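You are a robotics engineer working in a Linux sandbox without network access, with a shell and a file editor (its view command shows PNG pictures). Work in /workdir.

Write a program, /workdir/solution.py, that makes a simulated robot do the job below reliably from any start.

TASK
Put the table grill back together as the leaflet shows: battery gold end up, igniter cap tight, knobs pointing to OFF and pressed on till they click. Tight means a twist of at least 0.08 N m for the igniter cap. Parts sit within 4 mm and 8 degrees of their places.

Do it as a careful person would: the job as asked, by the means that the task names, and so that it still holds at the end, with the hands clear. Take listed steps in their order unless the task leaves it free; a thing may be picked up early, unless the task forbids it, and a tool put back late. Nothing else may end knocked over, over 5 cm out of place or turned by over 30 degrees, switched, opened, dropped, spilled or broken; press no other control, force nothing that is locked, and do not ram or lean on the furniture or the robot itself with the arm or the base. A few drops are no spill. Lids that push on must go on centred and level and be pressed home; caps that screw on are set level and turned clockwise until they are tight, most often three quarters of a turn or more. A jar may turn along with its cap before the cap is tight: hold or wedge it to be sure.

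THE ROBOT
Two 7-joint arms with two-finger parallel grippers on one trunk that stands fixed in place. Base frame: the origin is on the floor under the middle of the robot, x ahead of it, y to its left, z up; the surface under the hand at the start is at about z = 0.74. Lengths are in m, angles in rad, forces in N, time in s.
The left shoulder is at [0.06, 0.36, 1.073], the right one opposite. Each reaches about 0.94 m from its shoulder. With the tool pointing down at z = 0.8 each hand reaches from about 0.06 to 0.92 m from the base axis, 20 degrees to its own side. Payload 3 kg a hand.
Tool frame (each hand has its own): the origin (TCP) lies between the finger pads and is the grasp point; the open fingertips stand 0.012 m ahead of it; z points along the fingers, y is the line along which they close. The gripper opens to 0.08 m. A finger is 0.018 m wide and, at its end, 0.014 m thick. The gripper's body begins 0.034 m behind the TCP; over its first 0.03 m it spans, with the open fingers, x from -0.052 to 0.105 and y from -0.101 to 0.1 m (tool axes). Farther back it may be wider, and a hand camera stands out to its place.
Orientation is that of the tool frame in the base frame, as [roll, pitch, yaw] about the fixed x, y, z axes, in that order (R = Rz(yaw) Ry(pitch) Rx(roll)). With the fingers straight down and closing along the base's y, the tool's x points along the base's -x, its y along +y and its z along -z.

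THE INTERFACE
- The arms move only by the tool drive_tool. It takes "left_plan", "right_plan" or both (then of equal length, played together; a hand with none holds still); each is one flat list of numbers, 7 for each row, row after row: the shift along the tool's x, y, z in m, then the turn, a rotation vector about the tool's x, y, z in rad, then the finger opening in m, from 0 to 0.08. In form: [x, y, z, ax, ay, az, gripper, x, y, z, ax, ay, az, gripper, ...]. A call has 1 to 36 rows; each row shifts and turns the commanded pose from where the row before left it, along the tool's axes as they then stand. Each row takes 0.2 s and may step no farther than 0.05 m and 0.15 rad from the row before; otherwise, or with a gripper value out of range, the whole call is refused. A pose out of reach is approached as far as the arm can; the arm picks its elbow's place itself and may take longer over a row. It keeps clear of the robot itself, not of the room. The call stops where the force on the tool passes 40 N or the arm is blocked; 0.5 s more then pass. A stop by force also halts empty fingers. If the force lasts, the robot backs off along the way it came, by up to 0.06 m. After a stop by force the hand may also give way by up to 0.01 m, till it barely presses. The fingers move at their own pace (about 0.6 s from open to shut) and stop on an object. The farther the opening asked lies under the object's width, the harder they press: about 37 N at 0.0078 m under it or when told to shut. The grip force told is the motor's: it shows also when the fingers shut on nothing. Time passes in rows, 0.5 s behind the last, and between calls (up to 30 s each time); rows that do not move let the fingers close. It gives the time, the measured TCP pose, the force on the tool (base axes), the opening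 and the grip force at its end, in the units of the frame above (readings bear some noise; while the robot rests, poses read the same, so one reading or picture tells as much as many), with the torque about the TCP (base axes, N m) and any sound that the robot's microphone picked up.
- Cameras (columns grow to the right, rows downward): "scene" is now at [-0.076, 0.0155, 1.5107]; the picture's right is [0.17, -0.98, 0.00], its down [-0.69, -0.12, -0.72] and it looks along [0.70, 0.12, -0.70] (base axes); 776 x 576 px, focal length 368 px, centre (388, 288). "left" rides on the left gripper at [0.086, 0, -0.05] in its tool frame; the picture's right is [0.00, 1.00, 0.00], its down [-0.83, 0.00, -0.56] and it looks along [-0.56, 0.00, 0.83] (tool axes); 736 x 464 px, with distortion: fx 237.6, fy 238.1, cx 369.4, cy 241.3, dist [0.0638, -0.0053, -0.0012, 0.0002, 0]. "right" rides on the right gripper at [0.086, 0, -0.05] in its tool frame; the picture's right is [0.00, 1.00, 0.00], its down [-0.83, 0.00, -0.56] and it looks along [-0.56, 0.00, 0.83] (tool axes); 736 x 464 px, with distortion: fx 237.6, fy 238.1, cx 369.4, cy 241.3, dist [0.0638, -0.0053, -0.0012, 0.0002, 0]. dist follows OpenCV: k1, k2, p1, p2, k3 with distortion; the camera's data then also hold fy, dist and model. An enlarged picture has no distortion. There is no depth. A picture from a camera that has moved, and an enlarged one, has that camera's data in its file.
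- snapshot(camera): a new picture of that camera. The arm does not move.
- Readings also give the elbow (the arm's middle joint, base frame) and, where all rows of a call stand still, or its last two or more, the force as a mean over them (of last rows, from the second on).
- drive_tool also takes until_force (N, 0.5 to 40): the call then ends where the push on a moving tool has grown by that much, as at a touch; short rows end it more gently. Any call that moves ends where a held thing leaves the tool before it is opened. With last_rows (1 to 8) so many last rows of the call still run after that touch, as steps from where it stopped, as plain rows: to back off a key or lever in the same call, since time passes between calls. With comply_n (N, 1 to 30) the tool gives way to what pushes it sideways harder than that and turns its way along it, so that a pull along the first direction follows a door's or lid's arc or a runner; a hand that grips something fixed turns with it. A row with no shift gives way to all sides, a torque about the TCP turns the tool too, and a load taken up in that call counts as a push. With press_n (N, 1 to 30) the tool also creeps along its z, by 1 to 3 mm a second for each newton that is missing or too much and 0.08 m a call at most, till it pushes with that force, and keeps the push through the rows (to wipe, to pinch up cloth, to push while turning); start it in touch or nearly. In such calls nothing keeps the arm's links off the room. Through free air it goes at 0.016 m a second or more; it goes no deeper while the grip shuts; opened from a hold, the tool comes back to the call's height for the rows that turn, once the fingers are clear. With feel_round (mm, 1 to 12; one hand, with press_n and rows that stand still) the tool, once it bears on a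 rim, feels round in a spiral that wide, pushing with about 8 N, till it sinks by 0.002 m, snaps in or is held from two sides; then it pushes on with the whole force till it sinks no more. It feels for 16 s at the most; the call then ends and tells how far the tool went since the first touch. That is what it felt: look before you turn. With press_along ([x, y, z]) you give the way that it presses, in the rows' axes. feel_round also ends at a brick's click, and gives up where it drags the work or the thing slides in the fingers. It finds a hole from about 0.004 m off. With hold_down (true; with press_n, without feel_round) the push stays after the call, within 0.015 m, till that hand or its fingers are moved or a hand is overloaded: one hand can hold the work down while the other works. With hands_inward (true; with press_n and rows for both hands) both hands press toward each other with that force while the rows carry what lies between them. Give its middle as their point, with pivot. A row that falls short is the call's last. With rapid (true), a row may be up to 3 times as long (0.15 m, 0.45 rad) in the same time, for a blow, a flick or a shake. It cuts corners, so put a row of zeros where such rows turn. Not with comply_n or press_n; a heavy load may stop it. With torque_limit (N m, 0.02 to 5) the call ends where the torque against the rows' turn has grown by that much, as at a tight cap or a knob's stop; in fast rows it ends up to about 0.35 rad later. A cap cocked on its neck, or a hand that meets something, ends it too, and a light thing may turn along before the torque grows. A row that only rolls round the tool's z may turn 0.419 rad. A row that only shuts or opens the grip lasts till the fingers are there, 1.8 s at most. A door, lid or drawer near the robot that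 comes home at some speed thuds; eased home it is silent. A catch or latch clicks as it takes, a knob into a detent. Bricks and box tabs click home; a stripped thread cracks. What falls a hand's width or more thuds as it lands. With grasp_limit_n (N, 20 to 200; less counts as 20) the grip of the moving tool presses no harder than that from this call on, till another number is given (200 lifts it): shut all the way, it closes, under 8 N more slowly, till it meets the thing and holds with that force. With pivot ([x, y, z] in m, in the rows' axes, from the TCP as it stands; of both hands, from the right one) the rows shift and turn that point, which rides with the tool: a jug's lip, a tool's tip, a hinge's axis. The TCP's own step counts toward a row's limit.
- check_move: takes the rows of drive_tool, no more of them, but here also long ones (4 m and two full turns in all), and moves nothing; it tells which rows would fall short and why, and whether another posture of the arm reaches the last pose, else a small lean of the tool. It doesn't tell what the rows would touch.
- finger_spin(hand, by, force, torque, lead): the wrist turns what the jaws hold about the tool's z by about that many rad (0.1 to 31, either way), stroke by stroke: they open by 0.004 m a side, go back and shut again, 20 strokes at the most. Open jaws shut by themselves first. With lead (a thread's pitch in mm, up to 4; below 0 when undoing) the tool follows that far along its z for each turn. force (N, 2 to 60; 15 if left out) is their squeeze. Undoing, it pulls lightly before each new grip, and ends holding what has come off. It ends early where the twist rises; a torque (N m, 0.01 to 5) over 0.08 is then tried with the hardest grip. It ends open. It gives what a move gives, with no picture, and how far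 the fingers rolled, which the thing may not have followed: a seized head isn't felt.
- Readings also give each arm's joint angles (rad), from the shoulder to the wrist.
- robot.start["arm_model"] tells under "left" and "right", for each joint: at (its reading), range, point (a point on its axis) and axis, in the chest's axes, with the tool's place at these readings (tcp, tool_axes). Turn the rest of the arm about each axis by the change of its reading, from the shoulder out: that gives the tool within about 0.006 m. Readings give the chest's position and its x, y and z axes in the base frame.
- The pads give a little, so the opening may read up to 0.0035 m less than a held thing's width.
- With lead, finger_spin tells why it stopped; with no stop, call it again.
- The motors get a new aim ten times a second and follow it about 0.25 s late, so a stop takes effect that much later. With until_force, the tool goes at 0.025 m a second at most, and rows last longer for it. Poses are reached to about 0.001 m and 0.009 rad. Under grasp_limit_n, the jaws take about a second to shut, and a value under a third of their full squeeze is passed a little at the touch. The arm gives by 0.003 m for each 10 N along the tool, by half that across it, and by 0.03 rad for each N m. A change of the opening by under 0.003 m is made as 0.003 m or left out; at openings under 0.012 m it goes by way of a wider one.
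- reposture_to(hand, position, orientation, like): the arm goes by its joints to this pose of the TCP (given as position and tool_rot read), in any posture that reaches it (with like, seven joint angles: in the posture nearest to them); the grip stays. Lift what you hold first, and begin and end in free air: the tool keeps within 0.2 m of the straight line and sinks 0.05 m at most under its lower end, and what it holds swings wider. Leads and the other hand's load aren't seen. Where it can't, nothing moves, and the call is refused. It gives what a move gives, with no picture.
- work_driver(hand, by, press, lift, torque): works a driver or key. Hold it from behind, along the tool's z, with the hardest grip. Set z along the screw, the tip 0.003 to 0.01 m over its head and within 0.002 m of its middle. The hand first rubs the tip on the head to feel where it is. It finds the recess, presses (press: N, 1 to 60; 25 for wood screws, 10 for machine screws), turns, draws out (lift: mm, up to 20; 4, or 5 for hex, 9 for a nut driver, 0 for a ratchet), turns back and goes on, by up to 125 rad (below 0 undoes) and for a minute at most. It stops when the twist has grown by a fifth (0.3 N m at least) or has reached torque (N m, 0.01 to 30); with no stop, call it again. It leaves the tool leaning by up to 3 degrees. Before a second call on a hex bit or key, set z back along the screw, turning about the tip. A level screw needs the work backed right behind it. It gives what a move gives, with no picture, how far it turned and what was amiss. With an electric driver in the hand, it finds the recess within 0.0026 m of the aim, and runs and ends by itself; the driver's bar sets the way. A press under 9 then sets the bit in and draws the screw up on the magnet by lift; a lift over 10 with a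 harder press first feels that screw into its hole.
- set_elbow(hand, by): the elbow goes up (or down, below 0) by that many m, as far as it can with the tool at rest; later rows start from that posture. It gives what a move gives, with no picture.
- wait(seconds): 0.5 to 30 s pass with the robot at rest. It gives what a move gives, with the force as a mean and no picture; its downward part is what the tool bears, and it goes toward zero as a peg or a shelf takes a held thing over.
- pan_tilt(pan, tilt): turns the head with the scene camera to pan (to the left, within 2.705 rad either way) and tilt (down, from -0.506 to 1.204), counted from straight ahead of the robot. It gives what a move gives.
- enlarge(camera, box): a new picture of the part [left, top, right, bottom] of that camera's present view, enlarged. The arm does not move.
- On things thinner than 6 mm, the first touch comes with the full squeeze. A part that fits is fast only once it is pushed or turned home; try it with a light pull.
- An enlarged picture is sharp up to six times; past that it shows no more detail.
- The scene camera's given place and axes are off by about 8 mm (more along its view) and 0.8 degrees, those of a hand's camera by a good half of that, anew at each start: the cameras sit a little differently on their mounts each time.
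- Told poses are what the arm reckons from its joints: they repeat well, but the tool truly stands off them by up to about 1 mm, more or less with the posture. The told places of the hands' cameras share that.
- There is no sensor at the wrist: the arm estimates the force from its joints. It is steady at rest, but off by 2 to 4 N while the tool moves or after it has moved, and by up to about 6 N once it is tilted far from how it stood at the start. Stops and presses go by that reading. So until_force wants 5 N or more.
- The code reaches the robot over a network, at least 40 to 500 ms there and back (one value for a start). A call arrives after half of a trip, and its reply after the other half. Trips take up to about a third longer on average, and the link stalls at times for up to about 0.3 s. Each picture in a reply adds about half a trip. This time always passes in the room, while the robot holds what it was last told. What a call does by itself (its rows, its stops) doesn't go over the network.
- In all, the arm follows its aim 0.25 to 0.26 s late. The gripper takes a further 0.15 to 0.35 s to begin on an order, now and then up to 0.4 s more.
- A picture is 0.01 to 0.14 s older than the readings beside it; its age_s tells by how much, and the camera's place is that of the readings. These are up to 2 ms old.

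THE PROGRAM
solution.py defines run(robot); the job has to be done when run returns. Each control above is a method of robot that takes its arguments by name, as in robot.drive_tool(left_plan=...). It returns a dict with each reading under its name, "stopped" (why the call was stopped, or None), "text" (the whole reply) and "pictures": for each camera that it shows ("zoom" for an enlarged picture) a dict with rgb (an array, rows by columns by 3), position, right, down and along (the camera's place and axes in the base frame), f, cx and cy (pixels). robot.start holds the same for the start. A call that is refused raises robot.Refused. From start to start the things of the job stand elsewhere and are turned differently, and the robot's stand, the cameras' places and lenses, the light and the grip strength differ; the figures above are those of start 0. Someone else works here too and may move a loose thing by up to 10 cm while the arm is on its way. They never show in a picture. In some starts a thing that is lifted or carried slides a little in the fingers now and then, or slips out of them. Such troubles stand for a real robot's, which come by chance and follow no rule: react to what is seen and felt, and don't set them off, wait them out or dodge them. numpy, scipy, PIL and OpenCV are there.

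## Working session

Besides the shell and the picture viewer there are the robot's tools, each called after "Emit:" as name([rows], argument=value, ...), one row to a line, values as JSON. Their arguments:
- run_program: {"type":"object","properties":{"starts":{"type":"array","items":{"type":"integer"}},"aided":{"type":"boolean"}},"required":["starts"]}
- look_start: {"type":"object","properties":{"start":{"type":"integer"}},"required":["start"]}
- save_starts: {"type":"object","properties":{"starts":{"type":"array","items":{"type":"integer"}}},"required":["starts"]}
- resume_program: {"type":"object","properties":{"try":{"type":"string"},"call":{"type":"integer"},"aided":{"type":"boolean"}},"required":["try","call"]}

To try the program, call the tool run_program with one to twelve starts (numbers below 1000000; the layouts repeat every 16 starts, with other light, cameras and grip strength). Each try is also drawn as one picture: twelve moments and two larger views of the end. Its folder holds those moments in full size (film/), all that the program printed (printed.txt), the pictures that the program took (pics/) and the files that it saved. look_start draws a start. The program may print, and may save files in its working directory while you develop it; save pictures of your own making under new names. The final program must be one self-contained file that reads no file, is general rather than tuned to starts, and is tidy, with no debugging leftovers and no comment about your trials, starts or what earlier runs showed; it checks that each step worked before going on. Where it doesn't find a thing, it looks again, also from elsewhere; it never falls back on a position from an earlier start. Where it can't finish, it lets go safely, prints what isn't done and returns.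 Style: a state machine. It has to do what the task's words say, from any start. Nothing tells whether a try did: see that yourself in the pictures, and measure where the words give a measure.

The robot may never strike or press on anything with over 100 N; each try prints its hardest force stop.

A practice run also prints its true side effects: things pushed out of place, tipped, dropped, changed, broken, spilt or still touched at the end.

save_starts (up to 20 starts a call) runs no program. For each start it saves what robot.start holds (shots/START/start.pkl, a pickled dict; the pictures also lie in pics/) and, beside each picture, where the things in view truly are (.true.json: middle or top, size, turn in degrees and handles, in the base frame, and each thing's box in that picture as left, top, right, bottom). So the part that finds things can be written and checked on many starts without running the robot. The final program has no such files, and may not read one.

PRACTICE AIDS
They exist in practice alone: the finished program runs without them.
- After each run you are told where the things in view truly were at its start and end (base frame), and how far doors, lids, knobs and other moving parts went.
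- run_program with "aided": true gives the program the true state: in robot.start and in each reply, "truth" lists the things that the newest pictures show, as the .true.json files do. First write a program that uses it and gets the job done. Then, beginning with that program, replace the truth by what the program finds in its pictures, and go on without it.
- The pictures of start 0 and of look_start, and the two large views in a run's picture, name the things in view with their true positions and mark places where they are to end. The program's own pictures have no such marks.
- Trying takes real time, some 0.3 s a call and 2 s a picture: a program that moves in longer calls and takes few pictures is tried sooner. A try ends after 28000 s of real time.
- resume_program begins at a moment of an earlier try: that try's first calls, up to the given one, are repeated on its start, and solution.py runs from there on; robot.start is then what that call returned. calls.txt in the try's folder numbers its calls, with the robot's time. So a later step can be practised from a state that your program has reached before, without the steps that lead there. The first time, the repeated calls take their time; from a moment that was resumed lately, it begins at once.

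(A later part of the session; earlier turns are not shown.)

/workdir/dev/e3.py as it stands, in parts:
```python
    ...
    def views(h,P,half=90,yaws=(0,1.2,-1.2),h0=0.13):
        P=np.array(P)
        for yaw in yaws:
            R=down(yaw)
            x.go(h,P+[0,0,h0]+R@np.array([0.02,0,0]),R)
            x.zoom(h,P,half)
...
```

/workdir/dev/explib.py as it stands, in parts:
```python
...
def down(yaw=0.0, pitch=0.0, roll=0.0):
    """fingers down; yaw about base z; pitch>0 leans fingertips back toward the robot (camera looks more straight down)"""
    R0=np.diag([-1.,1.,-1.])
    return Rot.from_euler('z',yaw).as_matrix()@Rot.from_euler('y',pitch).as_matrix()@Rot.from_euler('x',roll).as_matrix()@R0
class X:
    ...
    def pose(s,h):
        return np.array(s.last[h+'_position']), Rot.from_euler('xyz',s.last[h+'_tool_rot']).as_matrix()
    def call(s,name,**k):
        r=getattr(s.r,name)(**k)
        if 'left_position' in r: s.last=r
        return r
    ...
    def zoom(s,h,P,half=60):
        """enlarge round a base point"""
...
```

View /workdir/pics/t.png

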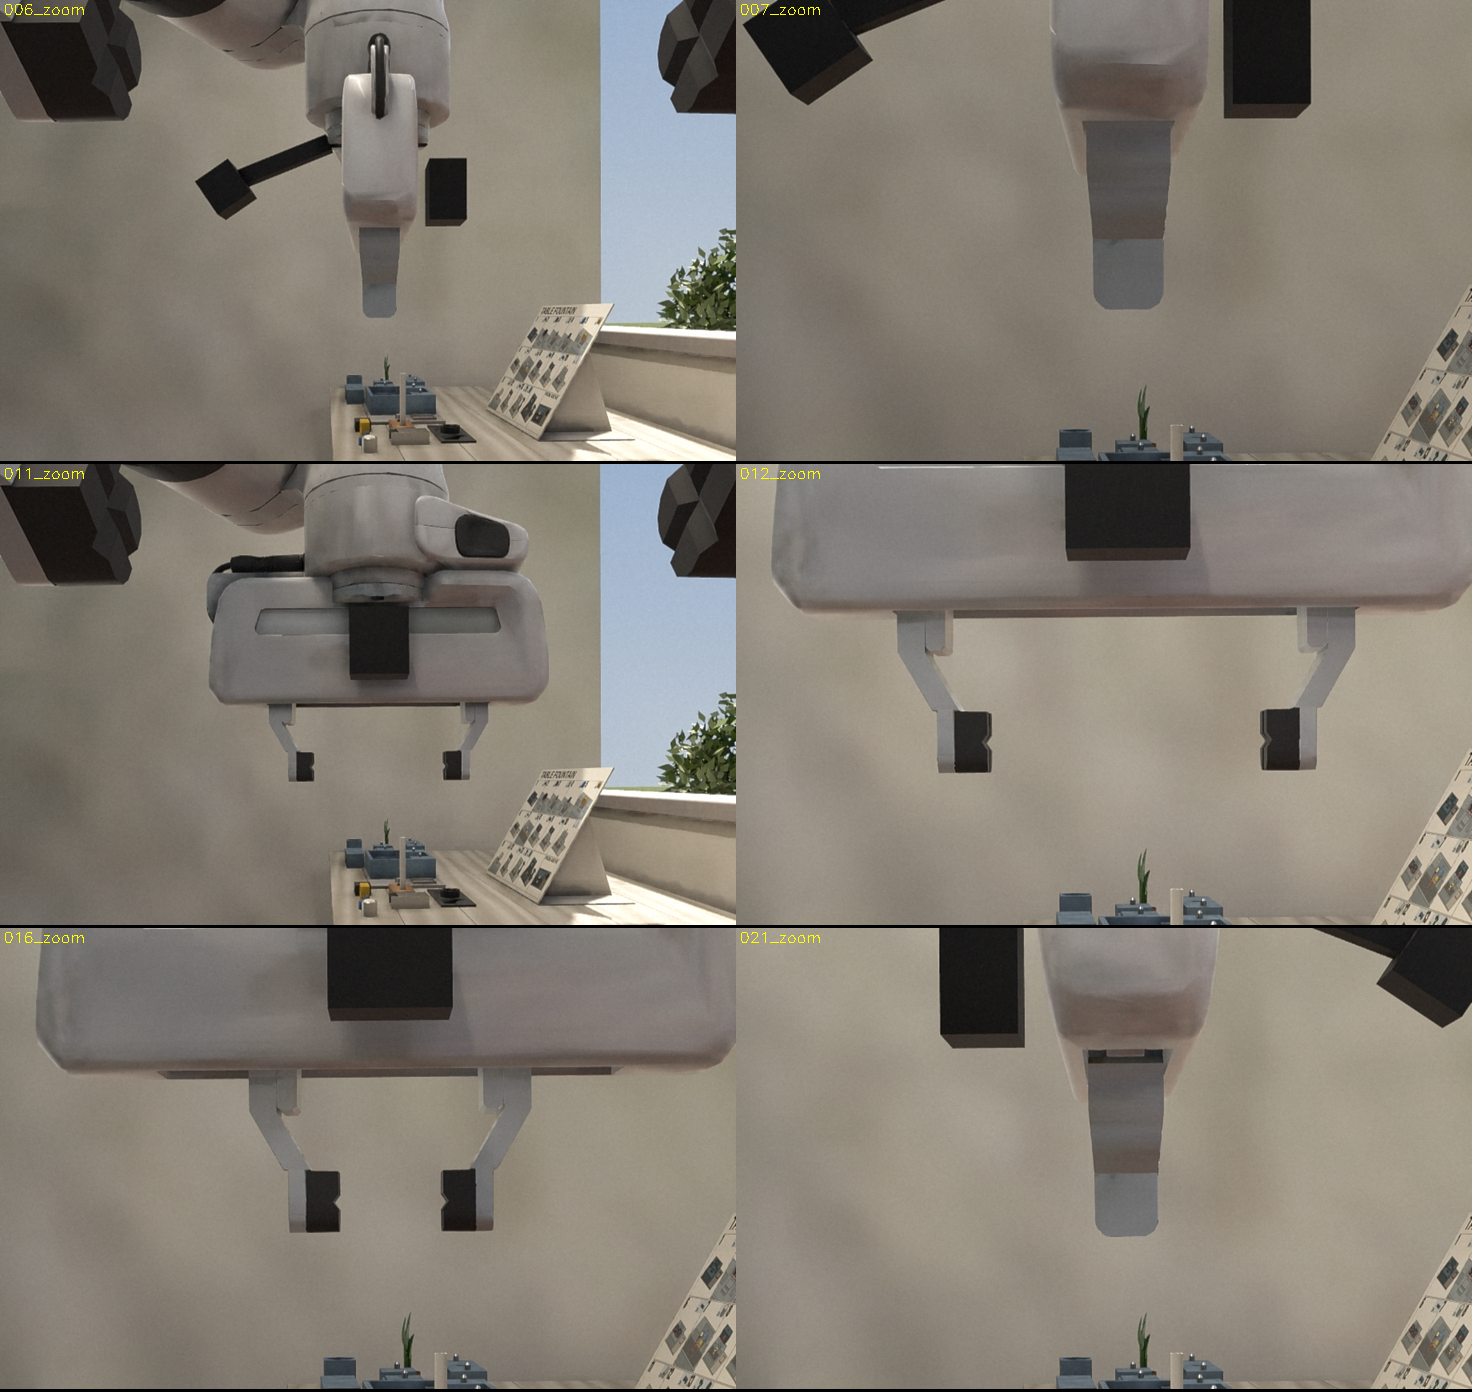

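View /workdir/pics/t2.png

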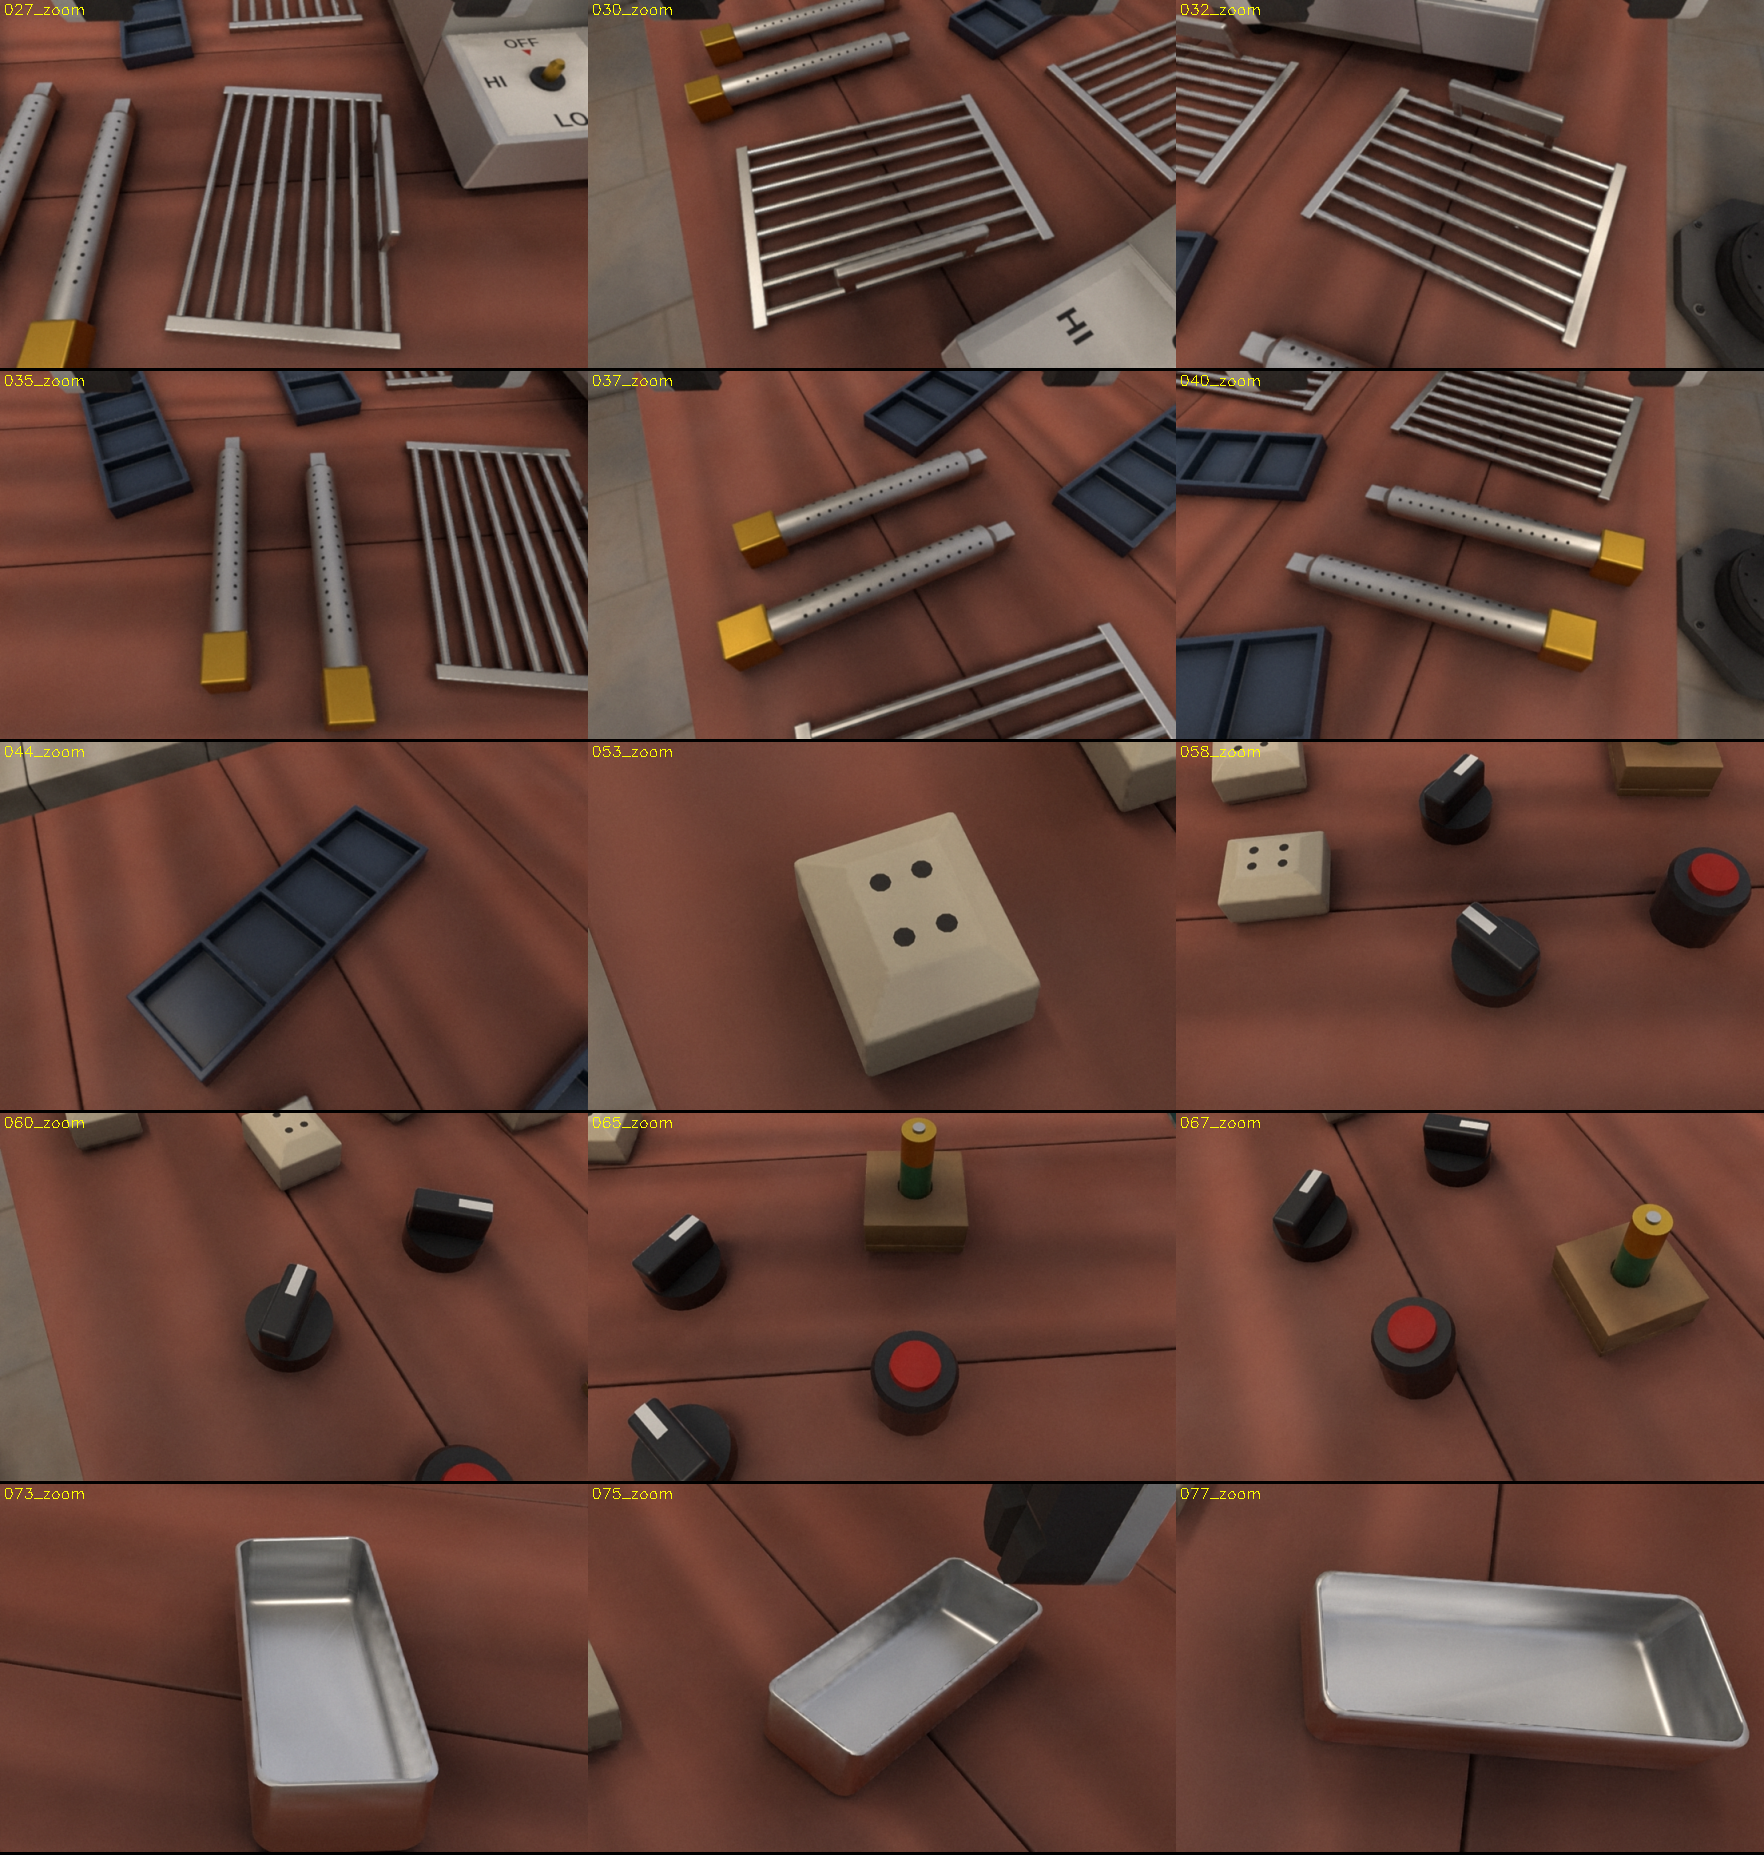

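```bash
cd /workdir; cat > dev/meas.py <<'EOF'
import numpy as np, cv2, json, glob, math, itertools
from scipy.spatial.transform import Rotation as Rot
from scipy.optimize import least_squares
np.set_printoptions(precision=4, suppress=True, linewidth=200)
class V:
    def __init__(s,f):
        s.name=f; s.img=cv2.imread(f); s.j=j=json.load(open(f[:-4]+'.json'))
        R=np.array([j['right'],j['down'],j['along']]); u,_,vt=np.linalg.svd(R); s.R0=u@vt; s.C0=np.array(j['position'])
        s.f=j['f']; s.fy=j.get('fy',j['f']); s.cx=j['cx']-.5; s.cy=j['cy']-.5; s.dist=j.get('dist'); s.set(np.zeros(6))
    def set(s,h):
        s.R=Rot.from_rotvec(h[3:]).as_matrix().T@s.R0; s.C=s.C0+s.R0.T@h[:3]
    def proj(s,P):
        d=(np.asarray(P)-s.C)@s.R.T; x=d[...,0]/d[...,2]; y=d[...,1]/d[...,2]
        if s.dist is not None:
            k1,k2,p1,p2,k3=s.dist; r2=x*x+y*y; k=1+k1*r2+k2*r2*r2
            x,y=x*k+2*p1*x*y+p2*(r2+2*x*x), y*k+p1*(r2+2*y*y)+2*p2*x*y
        return np.stack([s.cx+s.f*x,s.cy+s.fy*y],-1)
    def ray(s,uv):
        uv=np.asarray(uv,float).reshape(-1,2)
        if s.dist is not None:
            n=cv2.undistortPoints(uv[:,None],np.array([[s.f,0,s.cx],[0,s.fy,s.cy],[0,0,1]]),np.array(s.dist))[:,0]
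        else: n=(uv-[s.cx,s.cy])/[s.f,s.fy]
        d=np.c_[n,np.ones(len(n))]@s.R
        return d/np.linalg.norm(d,axis=1,keepdims=True)
def tri(obs):
    A=np.zeros((3,3));b=np.zeros(3)
    for v,uv in obs:
        d=v.ray(uv)[0]; M=np.eye(3)-np.outer(d,d); A+=M; b+=M@v.C
    return np.linalg.solve(A,b)
def ortho(v,O,a,b,ar,br,res):
    A,B=np.meshgrid(np.arange(*ar,res),np.arange(*br,res))
    P=np.asarray(O)+A[...,None]*np.asarray(a)+B[...,None]*np.asarray(b)
    uv=v.proj(P).astype(np.float32)
    return cv2.remap(v.img,uv[...,0],uv[...,1],cv2.INTER_CUBIC)
def handeye(views):
    sift=cv2.SIFT_create(contrastThreshold=0.015); K=[sift.detectAndCompute(cv2.cvtColor(v.img,cv2.COLOR_BGR2GRAY),None) for v in views]
    pairs=[]
    for i,j in itertools.combinations(range(len(views)),2):
        a,b=views[i],views[j]
        if np.linalg.norm(a.C-b.C)<0.02 or K[i][1] is None or K[j][1] is None or len(K[j][0])<2: continue
        m=[x for x,y in cv2.BFMatcher().knnMatch(K[i][1],K[j][1],k=2) if x.distance<0.75*y.distance]
        if not m: continue
        pairs.append((i,j,np.array([K[i][0][x.queryIdx].pt for x in m]),np.array([K[j][0][x.trainIdx].pt for x in m])))
    def res(h,sel=None):
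        for v in views: v.set(h)
        o=[]
        for i,j,p,q in pairs:
            a,b=views[i].ray(p),views[j].ray(q); n=np.cross(a,b); n/=np.linalg.norm(n,axis=1,keepdims=True)+1e-9
            o.append(n@(views[j].C-views[i].C))
        o=np.concatenate(o)*1000
        return o if sel is None else o[sel]
    h=np.zeros(6)
    for th in (10,4,2,1.2):
        sel=np.abs(res(h))<th
        h=least_squares(lambda h:np.r_[res(h,sel),h[:3]/.004*.3,h[3:]/.008*.3],h,loss='cauchy',f_scale=th/4,x_scale=1e-3).x
        print(th,sel.sum(),len(sel),h*1000,np.median(np.abs(res(h,sel))))
    return h
EOF
cat > /tmp/b.py <<'EOF'
import sys; sys.path.insert(0,'/workdir/dev')
from meas import *
L=[V(f) for f in sorted(glob.glob('runs/003_start0/pics/*zoom.png'))+sorted(glob.glob('runs/004_start0/pics/*zoom.png'))]
z=sorted(glob.glob('runs/005_start0/pics/*zoom.png'))
L+=[V(f) for f in z[8:17]]
hl=handeye(L)
hr=handeye([V(f) for f in z[17:]])
np.save('dev/he0.npy',np.array([hl,hr]))
EOF
python3 /tmp/b.py
```

```text
10 7827 58880 [ 0.6425 -5.8661  6.4239 -0.9562 -2.1209 10.5401] 1.6727474024186255
4 5208 58880 [-0.4574 -5.8013  6.1334 -0.5922  2.0358 10.8336] 0.46189380262860547
2 4142 58880 [-1.0437 -5.5239  5.9378  0.0556  4.1591 10.4139] 0.26514338011040134
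1.2 3620 58880 [-1.1962 -5.401   5.8843  0.4717  4.7027 10.1833] 0.2181391518817129
10 257 1459 [  5.5564  -4.4011   5.1535 -25.3035  -5.0424  13.0119] 2.0393785042303083
4 188 1459 [ 7.06    1.4497 -0.8544 -7.8203 -4.0549  8.8743] 0.8140128418028313
2 144 1459 [ 6.5071  3.1652 -2.8132  0.3451  0.9853  7.172 ] 0.38716148115824434
1.2 124 1459 [ 6.3136  3.4214 -2.9433  2.6492  2.2507  6.8407] 0.2904618389629968
```

```bash
cd /workdir; cat > /tmp/b.py <<'EOF'
import sys; sys.path.insert(0,'/workdir/dev')
from meas import *
hl,hr=np.load('dev/he0.npy')
def L(n,run='004'):
    v=V(f'runs/{run}_start0/pics/{n:03d}_zoom.png'); v.set(hl); return v
G=np.array([0.749,0.182,0.74]); Rg=Rot.from_euler('z',5,degrees=True).as_matrix()
def T(name,*obs):
    o=[(L(n),(735-x,L(n).img.shape[0]-1-y)) for n,x,y in obs]
    P=tri(o); print(name,Rg.T@(P-G)*1000,[np.round(np.linalg.norm(v.proj(P)-uv),1) for v,uv in o])
T('rim FL',(21,31,237),(27,465,416),(34,848-736,111),(53,672,990-928))
T('rim BL',(21,188,99),(27,74,281),(34,1106-736,6))
T('rim BR',(21,551,95),(27,307,35),(34,1449-736,697-464))
T('stem L top',(21,122,377),(27,570,388),(34,820-736,693-464))
T('disc L',(21,132,399),(27,560,397),(34,830-736,705-464))
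T('neck top',(21,368,374),(27,584,258),(34,882-736,808-464))
T('frame BL',(21,338,214),(27,276,715-464),(34,1153-736,651-464),(53,402,1337-928))
T('frame FL',(27,421,758-464),(34,1023-736,727-464),(53,424,1101-928))
T('tri L',(21,158,354),(27,511,846-464),(34,872-736,686-464))
# orthos of back wall plane, in grill frame
ims=[]
for n in (22,16,21):
    v=L(n); ims.append(ortho(v,G+Rg@[0.109,0,0],Rg@[0,-1,0],[0,0,-1],(-0.12,0.02),(-0.1,-0.025),0.0001))
for n in (55,61):
    v=L(n); ims.append(ortho(v,G+Rg@[-0.03,0,0],Rg@[0,-1,0],[0,0,-1],(-0.12,0.02),(-0.1,-0.025),0.0001))
def grid(im):
    im=np.clip(im*1.8,0,255).astype(np.uint8)
    for k in range(0,im.shape[1],100): cv2.line(im,(k,0),(k,12),(0,255,255)); cv2.putText(im,str(120-k//10),(k+2,22),0,0.5,(0,255,255))
    for k in range(0,im.shape[0],100): cv2.line(im,(0,k),(12,k),(0,255,255)); cv2.putText(im,str(100-k//10),(14,k+5),0,0.5,(0,255,255))
    return im
cv2.imwrite('pics/t.png',np.vstack([grid(ims[0]),grid(ims[3])]))
EOF
python3 /tmp/b.py
```

```text
rim FL [-44.7822 115.3691  96.8455] [np.float64(0.5), np.float64(1.9), np.float64(1.3), np.float64(1.2)]
rim BL [122.9979 114.5013  95.3797] [np.float64(1.2), np.float64(1.8), np.float64(0.6)]
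rim BR [ 119.9803 -116.8636   96.207 ] [np.float64(2.0), np.float64(1.1), np.float64(3.1)]
stem L top [-85.6379  75.9682  71.0413] [np.float64(2.3), np.float64(2.2), np.float64(0.7)]
disc L [-85.8184  76.0577  60.8764] [np.float64(1.0), np.float64(0.5), np.float64(0.2)]
neck top [-85.0184  -0.3125  70.8271] [np.float64(1.8), np.float64(1.5), np.float64(1.3)]
frame BL [86.5547 20.4478 30.4124] [np.float64(1.0), np.float64(0.5), np.float64(1.1), np.float64(3.0)]
frame FL [-10.7792  21.9948  32.5747] [np.float64(0.9), np.float64(0.5), np.float64(1.3)]
tri L [-64.7184  75.7597  59.5084] [np.float64(0.5), np.float64(0.3), np.float64(0.3)]
```

View /workdir/pics/t.png

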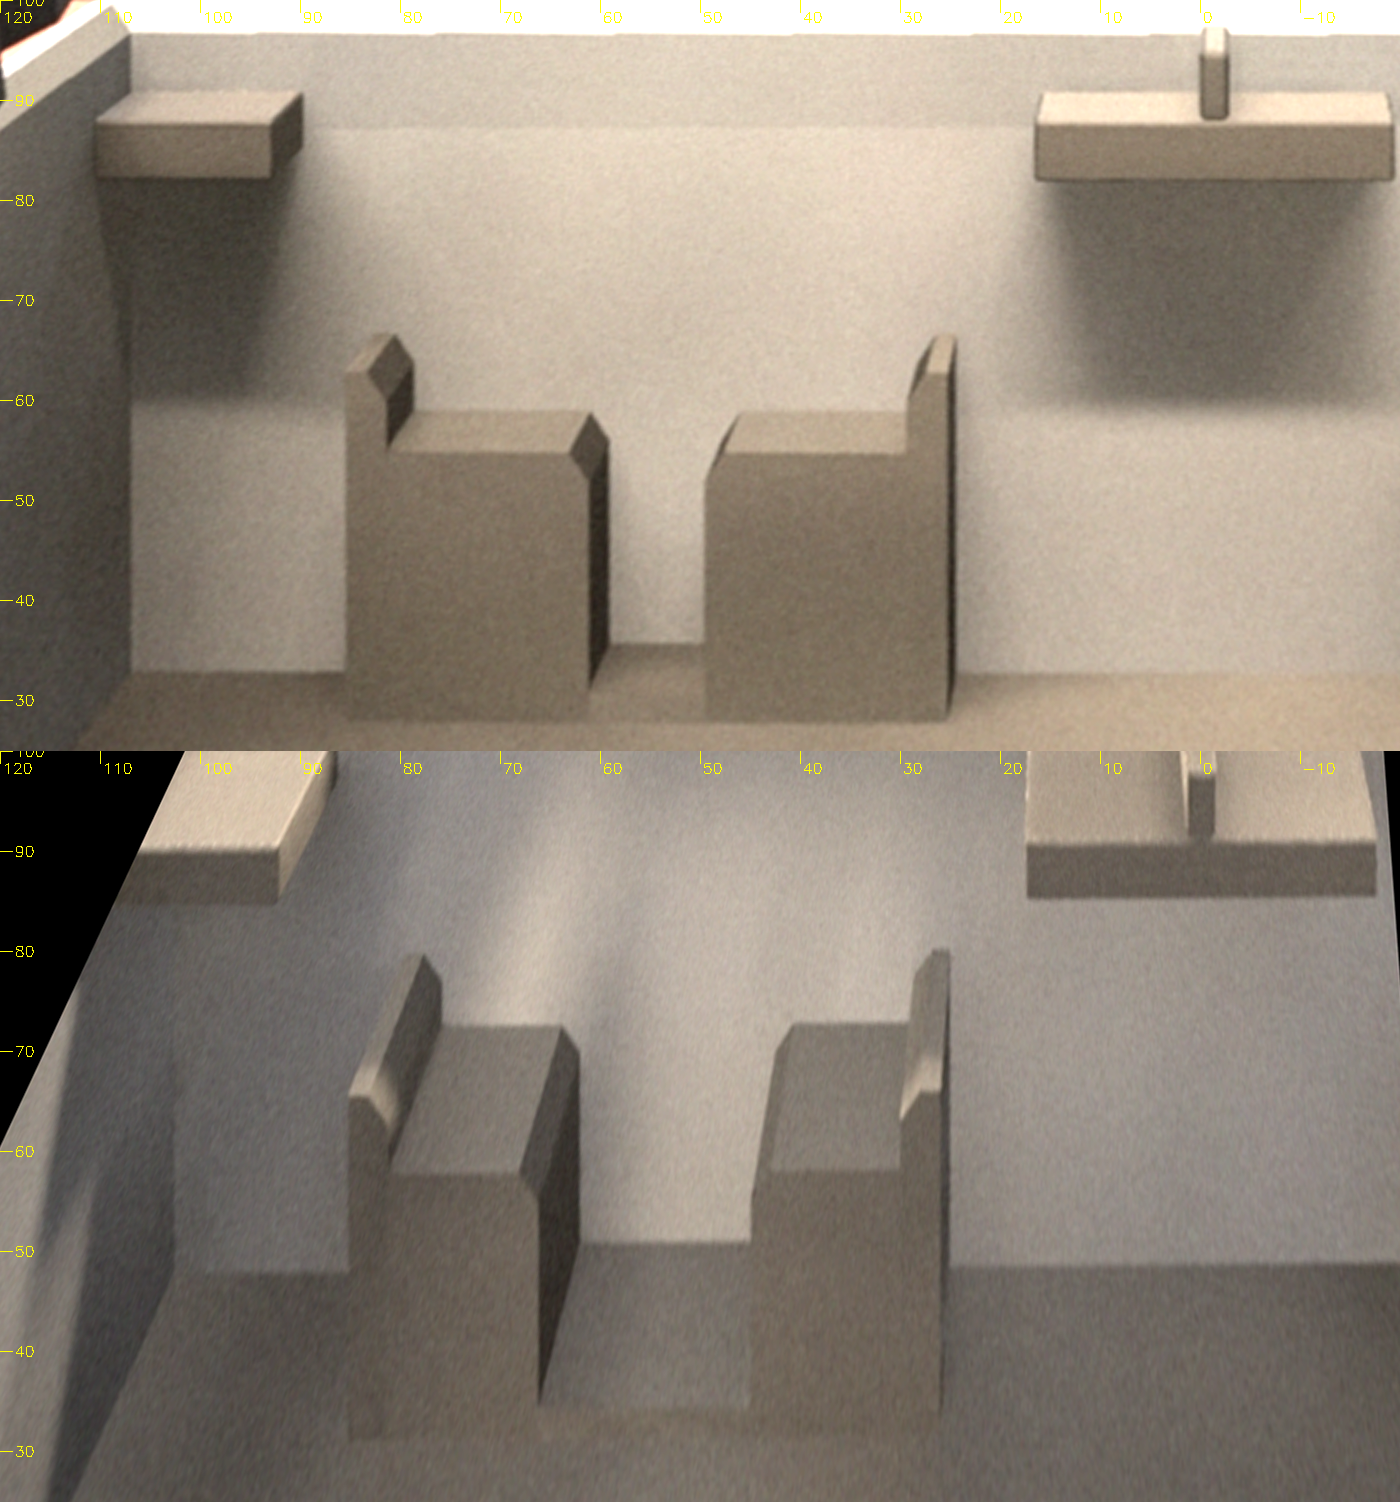

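```bash
cd /workdir; head -12 runs/005_start0/printed.txt | cut -c1-150; cat > /tmp/b.py <<'EOF'
import sys; sys.path.insert(0,'/workdir/dev')
from meas import *
hl,hr=np.load('dev/he0.npy')
def L(n,run='005'):
    v=V(f'runs/{run}_start0/pics/{n:03d}_zoom.png'); v.set(hr); return v
def grid(im,x0,z0,k0):
    im=np.clip(im*1.5,0,255).astype(np.uint8)
    for k in range(0,im.shape[1],k0): cv2.line(im,(k,0),(k,im.shape[0]),(0,255,255) ,1); cv2.putText(im,str(x0+k*10//k0),(k+2,12),0,0.4,(0,255,255))
    for k in range(0,im.shape[0],k0): cv2.line(im,(0,k),(im.shape[1],k),(0,255,255),1); cv2.putText(im,str(z0+k*10//k0),(2,k+12),0,0.4,(0,255,255))
    return im
O=np.array([0.55,0.15,1.0])
a=grid(ortho(L(6),O+[0,-0.012,0],[-1,0,0],[0,0,-1],(-0.12,0.12),(-0.13,0.02),0.0002),-120,-130,50)
b=grid(ortho(L(11),O+[0,-0.015,0],[-1,0,0],[0,0,-1],(-0.12,0.12),(-0.13,0.02),0.0002),-120,-130,50)
cv2.imwrite('pics/t.png',np.vstack([a,b]))
EOF
python3 /tmp/b.py
```

```text
go left [0.55 0.15 1.  ] err [0.6 1.1 0.2] [0.4073 0.0001 0.4073] F [0.8, 0.9, 0.8] w 0.08 None []
go right [ 0.55 -0.17  1.03] err [-0.3  0.1  0.4] [ 4.0221 -6.5205 -2.7794] F [-0.4, 0.9, 0.7] w 0.08 None []
go left [0.55 0.15 1.  ] err [ 0.4 -1.2 -0.2] [0.4073 0.0001 0.4073] F [1.1, -0.7, -0.7] w 0.08 None []
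go left [0.55 0.15 1.  ] err [-0.3  0.5 -0.4] [0.4073 0.0001 0.4073] F [-0.3, -0.7, 0.2] w 0.08 None []
go left [0.55 0.15 1.  ] err [-0.2  0.2  0. ] [ 2.0068  3.5889 -3.7927] F [1.4, 0.3, -0.7] w 0.08 None []
go left [0.55 0.15 1.  ] err [ 0.1  0.1 -0.3] [-4.991  -5.6006  3.2176] F [0.6, 0.2, -0.6] w 0.08 None []
go left [0.55 0.15 1.  ] err [ 0.  -0.1 -0.4] [2.991  5.5975 3.2121] F [0.5, 0.0, -0.2] w 0.03 None []
go left [0.55 0.15 1.  ] err [ 0.  -0.1  0.7] [-3.0134 -5.5854 -4.7879] F [0.1, 0.4, -1.3] w 0.03 None []
go left [0.55 0.15 1.  ] err [-0.3 -0.1 -0.3] [-0.4033  4.0004 -1.9992] F [0.7, -0.2, -0.5] w 0.0 None []
go left [0.55 0.15 1.  ] err [-0.3 -0.1 -0.5] [ 1.5927 -5.      0.004 ] F [0.2, 0.3, -0.3] w 0.0 None []
go left [0.55 0.15 1.  ] err [-0.3  0.1  0. ] [3.7273 3.8748 4.4145] F [1.4, 0.4, -0.9] w 0.0798 None []
go left [0.55 0.4  1.  ] err [ 0.6  0.7 -1.1] [-1.5887 -5.0013  1.5887] F [0.8, -1.3, -0.8] w 0.0798 None []
```

View /workdir/pics/t.png

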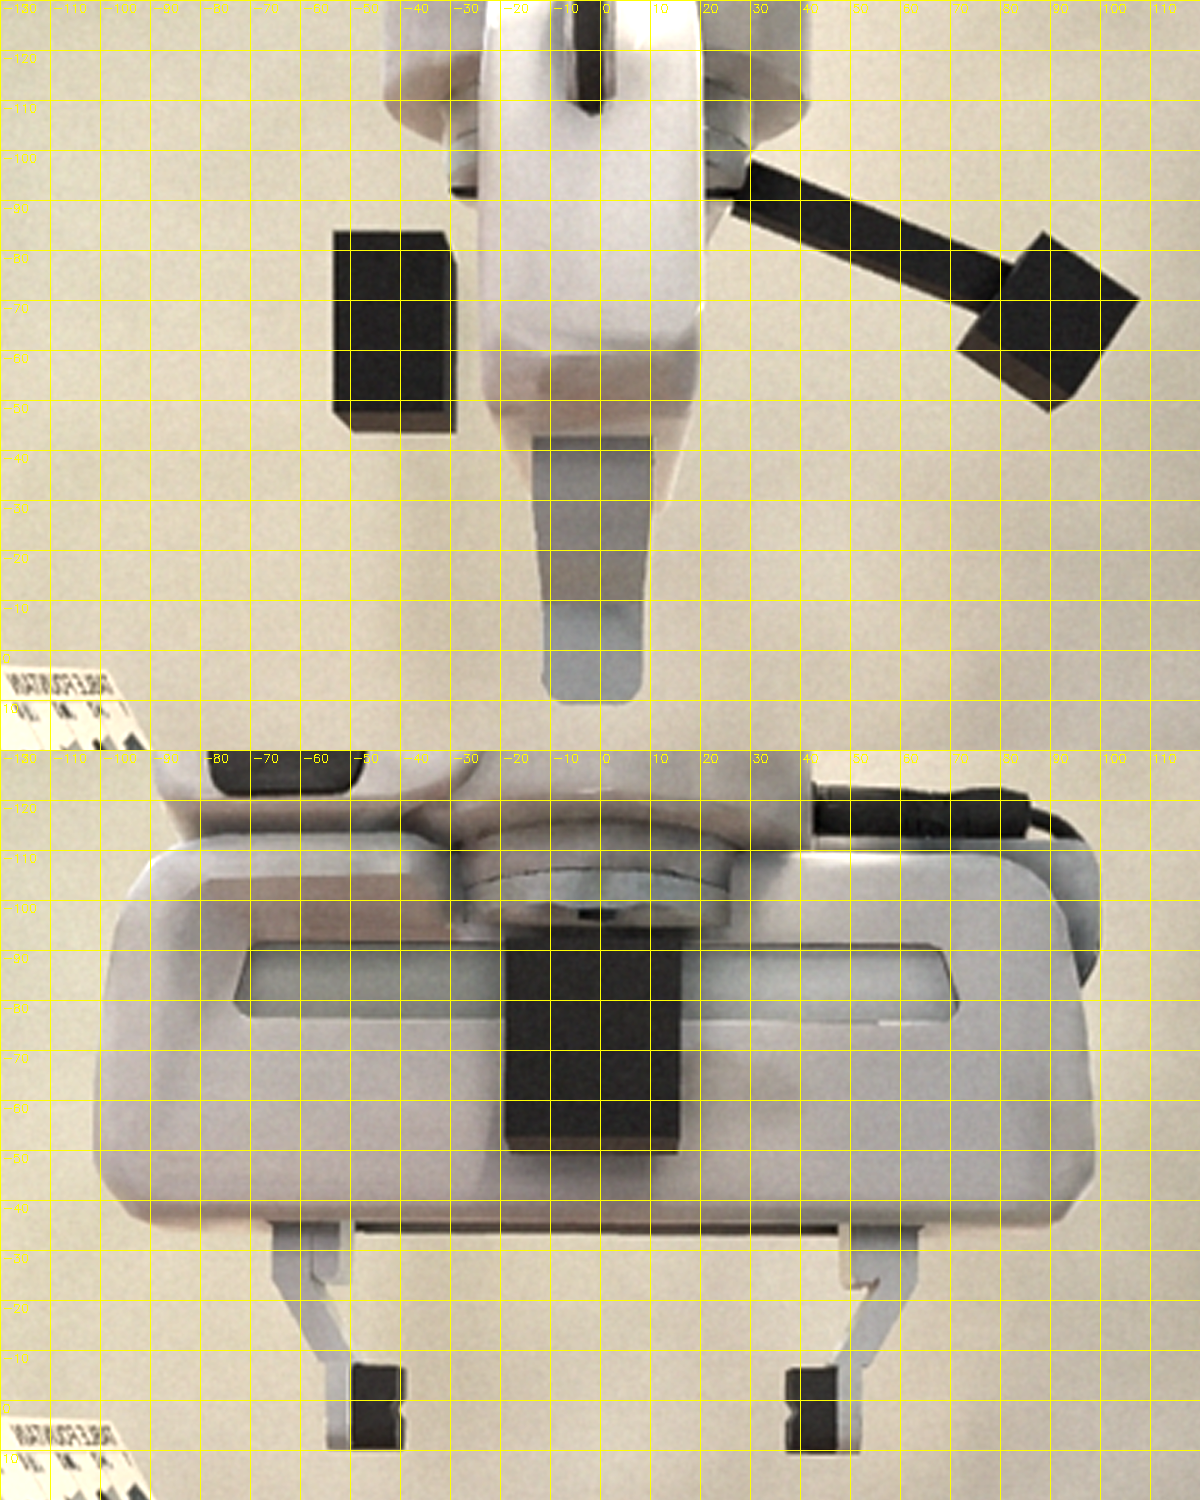

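```bash
cd /workdir; cat > dev/e4.py <<'EOF'
def run(robot):
    x=X(robot)
    h='left'
    def rep(tag,p1,R1):
        p,R=x.pose(h); print('   ',tag,'t',x.last['time'],np.round((p-p1)*1000,1),np.round(Rot.from_matrix(R@R1.T).as_rotvec()*1000,1),x.last[h+'_force'],x.last[h+'_torque'],x.last['stopped'])
    cmd=list(x.pose(h))
    def go(p1,R1,step=0.04,tail=0,**k):
        rows=x.rows(cmd[0],cmd[1],np.array(p1),R1,x.g[h],step)+[0,0,0,0,0,0,x.g[h]]*tail
        r=x.call('drive_tool',**{h+'_plan':rows},**k); cmd[:]=np.array(p1),R1; rep('go',*cmd); return r
    for p1,R1 in (([0.7,0.25,0.95],down(0.3)),([0.8,0.3,0.93],down(-0.5)),([0.62,0.2,0.95],down(0.0))):
        go(p1,R1)
        for i in range(4): x.call('wait',seconds=0.5); rep('wait',*cmd)
    print('small steps')
    for i in range(5): go(cmd[0]+[0.0003,0.0003,0],cmd[1])
    for i in range(2): x.call('wait',seconds=1); rep('wait',*cmd)
    print('tails')
    for i in range(4): go(cmd[0]+np.array([0.02,0.03,-0.02])*(-1)**i,down(0.1*(i%2)),tail=4)
    print('slow down')
    for i in range(4): go(cmd[0]+np.array([0.0,0.0,-0.02])*(-1)**i,cmd[1],step=0.004)
    print('touch')
    x.g[h]=0.03
    go([0.58,0.2,0.95],down()); go([0.58,0.2,0.77],down(),tail=2)
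    for uf,step in ((5,0.005),(5,0.002),(3,0.002),(8,0.001)):
        r=go([0.58,0.2,0.745],down(),step=step,until_force=uf); print(r['text'] if uf==3 else '')
        x.call('wait',seconds=0.5); rep('wait',*cmd)
        cmd[:]=x.pose(h)
        go(cmd[0]+[0,0,0.008],cmd[1]); x.call('wait',seconds=1); rep('wait',*cmd)
        cmd[:]=x.pose(h)
    # push the grill sideways at its back-left wall, from inside toward the robot
    x.g[h]=0.0
    go([0.58,0.2,0.9],down(0.087)); go([0.74,0.25,0.9],down(0.087)); go([0.74,0.25,0.842],down(0.087))
    r=go([0.69,0.246,0.842],down(0.087),step=0.003,until_force=25); print(r['text'])
    cmd[:]=x.pose(h)
    go(cmd[0]+[0.01,0,0],cmd[1]); go(cmd[0]+[0.0,0,0.08],cmd[1])
    print(robot.check_move(left_plan=x.rows(cmd[0],cmd[1],np.array([0.9,0.1,0.82]),down(),0.0,step=1)))
EOF
cat dev/explib.py dev/e4.py > solution.py
```

```text
(no output)
```

Emit:
run_program(starts=[0])

```text
start 0: the program ran to its end; ended at 74 s after 55 calls; force stops 1, the hardest at 40 N; side effects: none; picture: runs/006_start0/film.png
truly, at the start (base frame, m): table grill middle [0.749, 0.182, 0.788], turned -85.0 degrees; grease cup middle [0.914, -0.157, 0.751], turned -71.0 degrees; burner tube middle [0.612, 0.481, 0.75], turned -87.0 degrees; briquette tray middle [0.814, 0.496, 0.746], turned -74.0 degrees; cooking grate middle [0.627, 0.375, 0.757], turned -95.0 degrees; ceramic briquette middle [0.601, -0.051, 0.752], turned -91.0 degrees; ceramic briquette middle [0.576, 0.077, 0.752], turned -79.0 degrees; ceramic briquette middle [0.738, 0.001, 0.752], turned -84.0 degrees; ceramic briquette middle [0.812, -0.026, 0.752], turned -52.0 degrees; burner tube middle [0.627, 0.536, 0.75], turned -86.0 degrees; briquette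 tray middle [0.73, 0.621, 0.746], turned -64.0 degrees; cooking grate middle [0.857, 0.379, 0.757], turned -85.0 degrees; ceramic briquette middle [0.671, -0.016, 0.752], turned -91.0 degrees; ceramic briquette middle [0.682, -0.113, 0.752], turned -83.0 degrees; ceramic briquette middle [0.751, -0.09, 0.752], turned -76.0 degrees; ceramic briquette middle [0.809, -0.123, 0.752], turned -91.0 degrees
truly, at the end (base frame, m): table grill middle [0.736, 0.186, 0.788], turned -81.0 degrees; grease cup middle [0.914, -0.157, 0.751], turned -71.0 degrees; burner tube middle [0.612, 0.481, 0.75], turned -87.0 degrees; briquette tray middle [0.814, 0.496, 0.746], turned -74.0 degrees; cooking grate middle [0.627, 0.375, 0.757], turned -95.0 degrees; ceramic briquette middle [0.601, -0.051, 0.752], turned -91.0 degrees; ceramic briquette middle [0.576, 0.077, 0.752], turned -79.0 degrees; ceramic briquette middle [0.738, 0.001, 0.752], turned -84.0 degrees; ceramic briquette middle [0.812, -0.026, 0.752], turned -52.0 degrees; burner tube middle [0.627, 0.536, 0.75], turned -86.0 degrees; briquette tray middle [0.73, 0.621, 0.746], turned -64.0 degrees; cooking grate middle [0.857, 0.379, 0.757], turned -85.0 degrees; ceramic briquette middle [0.671, -0.016, 0.752], turned -91.0 degrees; ceramic briquette middle [0.682, -0.113, 0.752], turned -83.0 degrees; ceramic briquette middle [0.751, -0.09, 0.752], turned -76.0 degrees; ceramic briquette middle [0.809, -0.123, 0.752], turned -91.0 degrees
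-0.1  0.1 10. ] [ 0.4 -2.   0.6] [-0.1, -0.1, -0.1] [0.09, -0.11, -0.14] None
    go t 56.0 [ 0.1 -0.1 -0.4] [0. 0. 0.] [0.1, -0.9, -1.2] [0.14, -0.03, -0.19] None
    wait t 57.5 [ 0.1 -0.2 -0.6] [0. 0. 0.] [0.1, -0.9, -1.3] [0.13, -0.04, -0.19] None
    go t 60.8 [-0.3 -0.1  9.6] [ -0.6 -10.   -1.6] [0.3, -0.6, 1.0] [0.28, -0.12, -0.18] stopped in row 14 (left hand): the force on the tool changed by as much as was asked; the commanded pose now lies on the row's line, as far along as the tool got

    wait t 61.9 [-0.4 -0.1  9.9] [-1.6 -3.  -1.6] [0.3, 0.2, 0.9] [0.2, 0.01, -0.17] None
    go t 62.6 [ 0.1  0.4 -0.6] [0. 1. 0.] [1.6, 0.0, -0.9] [0.12, 0.22, -0.24] None
    wait t 64.2 [ 0.1  0.3 -0.6] [0. 1. 0.] [1.6, -0.1, -0.6] [0.11, 0.23, -0.24] None
    go t 65.5 [ 0.3 -0.1  0.3] [-0.   5.   3.6] [1.4, -0.5, -0.4] [0.22, 0.19, -0.02] None
    go t 67.1 [ 0.2 -0.1 -0.4] [-0.2  9.   1.6] [0.8, -0.2, -0.3] [0.13, 0.06, -0.19] None
    go t 68.0 [-0.2  0.5 -0.1] [0.2 5.  1.6] [0.9, -0.1, 0.0] [0.24, -0.05, -0.14] None
    go t 72.0 [3.6 2.  1.7] [ 0.1 -5.   8.6] [14.1, 2.8, -1.3] [0.01, 0.16, 0.09] None
time: 72.0
left_position: [0.6936, 0.248, 0.8437]
left_tool_rot: [3.142, 0.005, -3.046]
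left_force: [14.1, 2.8, -1.3]
left_torque: [0.01, 0.16, 0.09]
left_gripper_width: 0.0
left_gripper_force: 28.9
left_joint angles: [0.106, 0.586, 0.072, 1.855, -0.065, 0.695, 0.312]
left_elbow: [0.3011, 0.3279, 1.291]
right_position: [0.6278, -0.148, 1.0499]
right_tool_rot: [3.142, 0.0, -3.141]
right_force: [0.3, 0.6, -0.7]
right_torque: [-0.05, 0.17, 0.02]
right_gripper_width: 0.08
right_gripper_force: 0.0
right_joint angles: [0.29, 0.192, 0.072, 1.876, -0.016, 1.075, 0.368]
right_elbow: [0.1929, -0.314, 1.3681]
left joints allow a turn about the tool's z of: [4.538, -2.269]
chest position: [0.0003, 0.0002, 1.073]
chest axes: [[1.0, 0.0, -0.0003], [0.0, 1.0, -0.0001], [0.0003, 0.0001, 1.0]]
head pan, tilt: [0.175, 0.773]
stops so far: 1, the hardest at 40 N
    go t 72.7 [-4.7 -2.1 -1.8] [-1.1  9.9 -7. ] [0.3, 0.6, 0.4] [-0.01, -0.02, 0.08] None
    go t 73.7 [-4.4 -2.4 -2.4] [-1.1  9.9 -7. ] [1.1, 0.4, -0.3] [-0.01, -0.05, -0.28] None
{'stopped': None, 'text': 'left hand would fall short: row 1 (row 1: the arm is stretched; short by 0.08 m and 0.035 rad; no clear posture reaches the last pose from here)', 'left hand would fall short': 'row 1 (row 1: the arm is stretched; short by 0.08 m and 0.035 rad; no clear posture reaches the last pose from here)', 'pictures': {}}
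```

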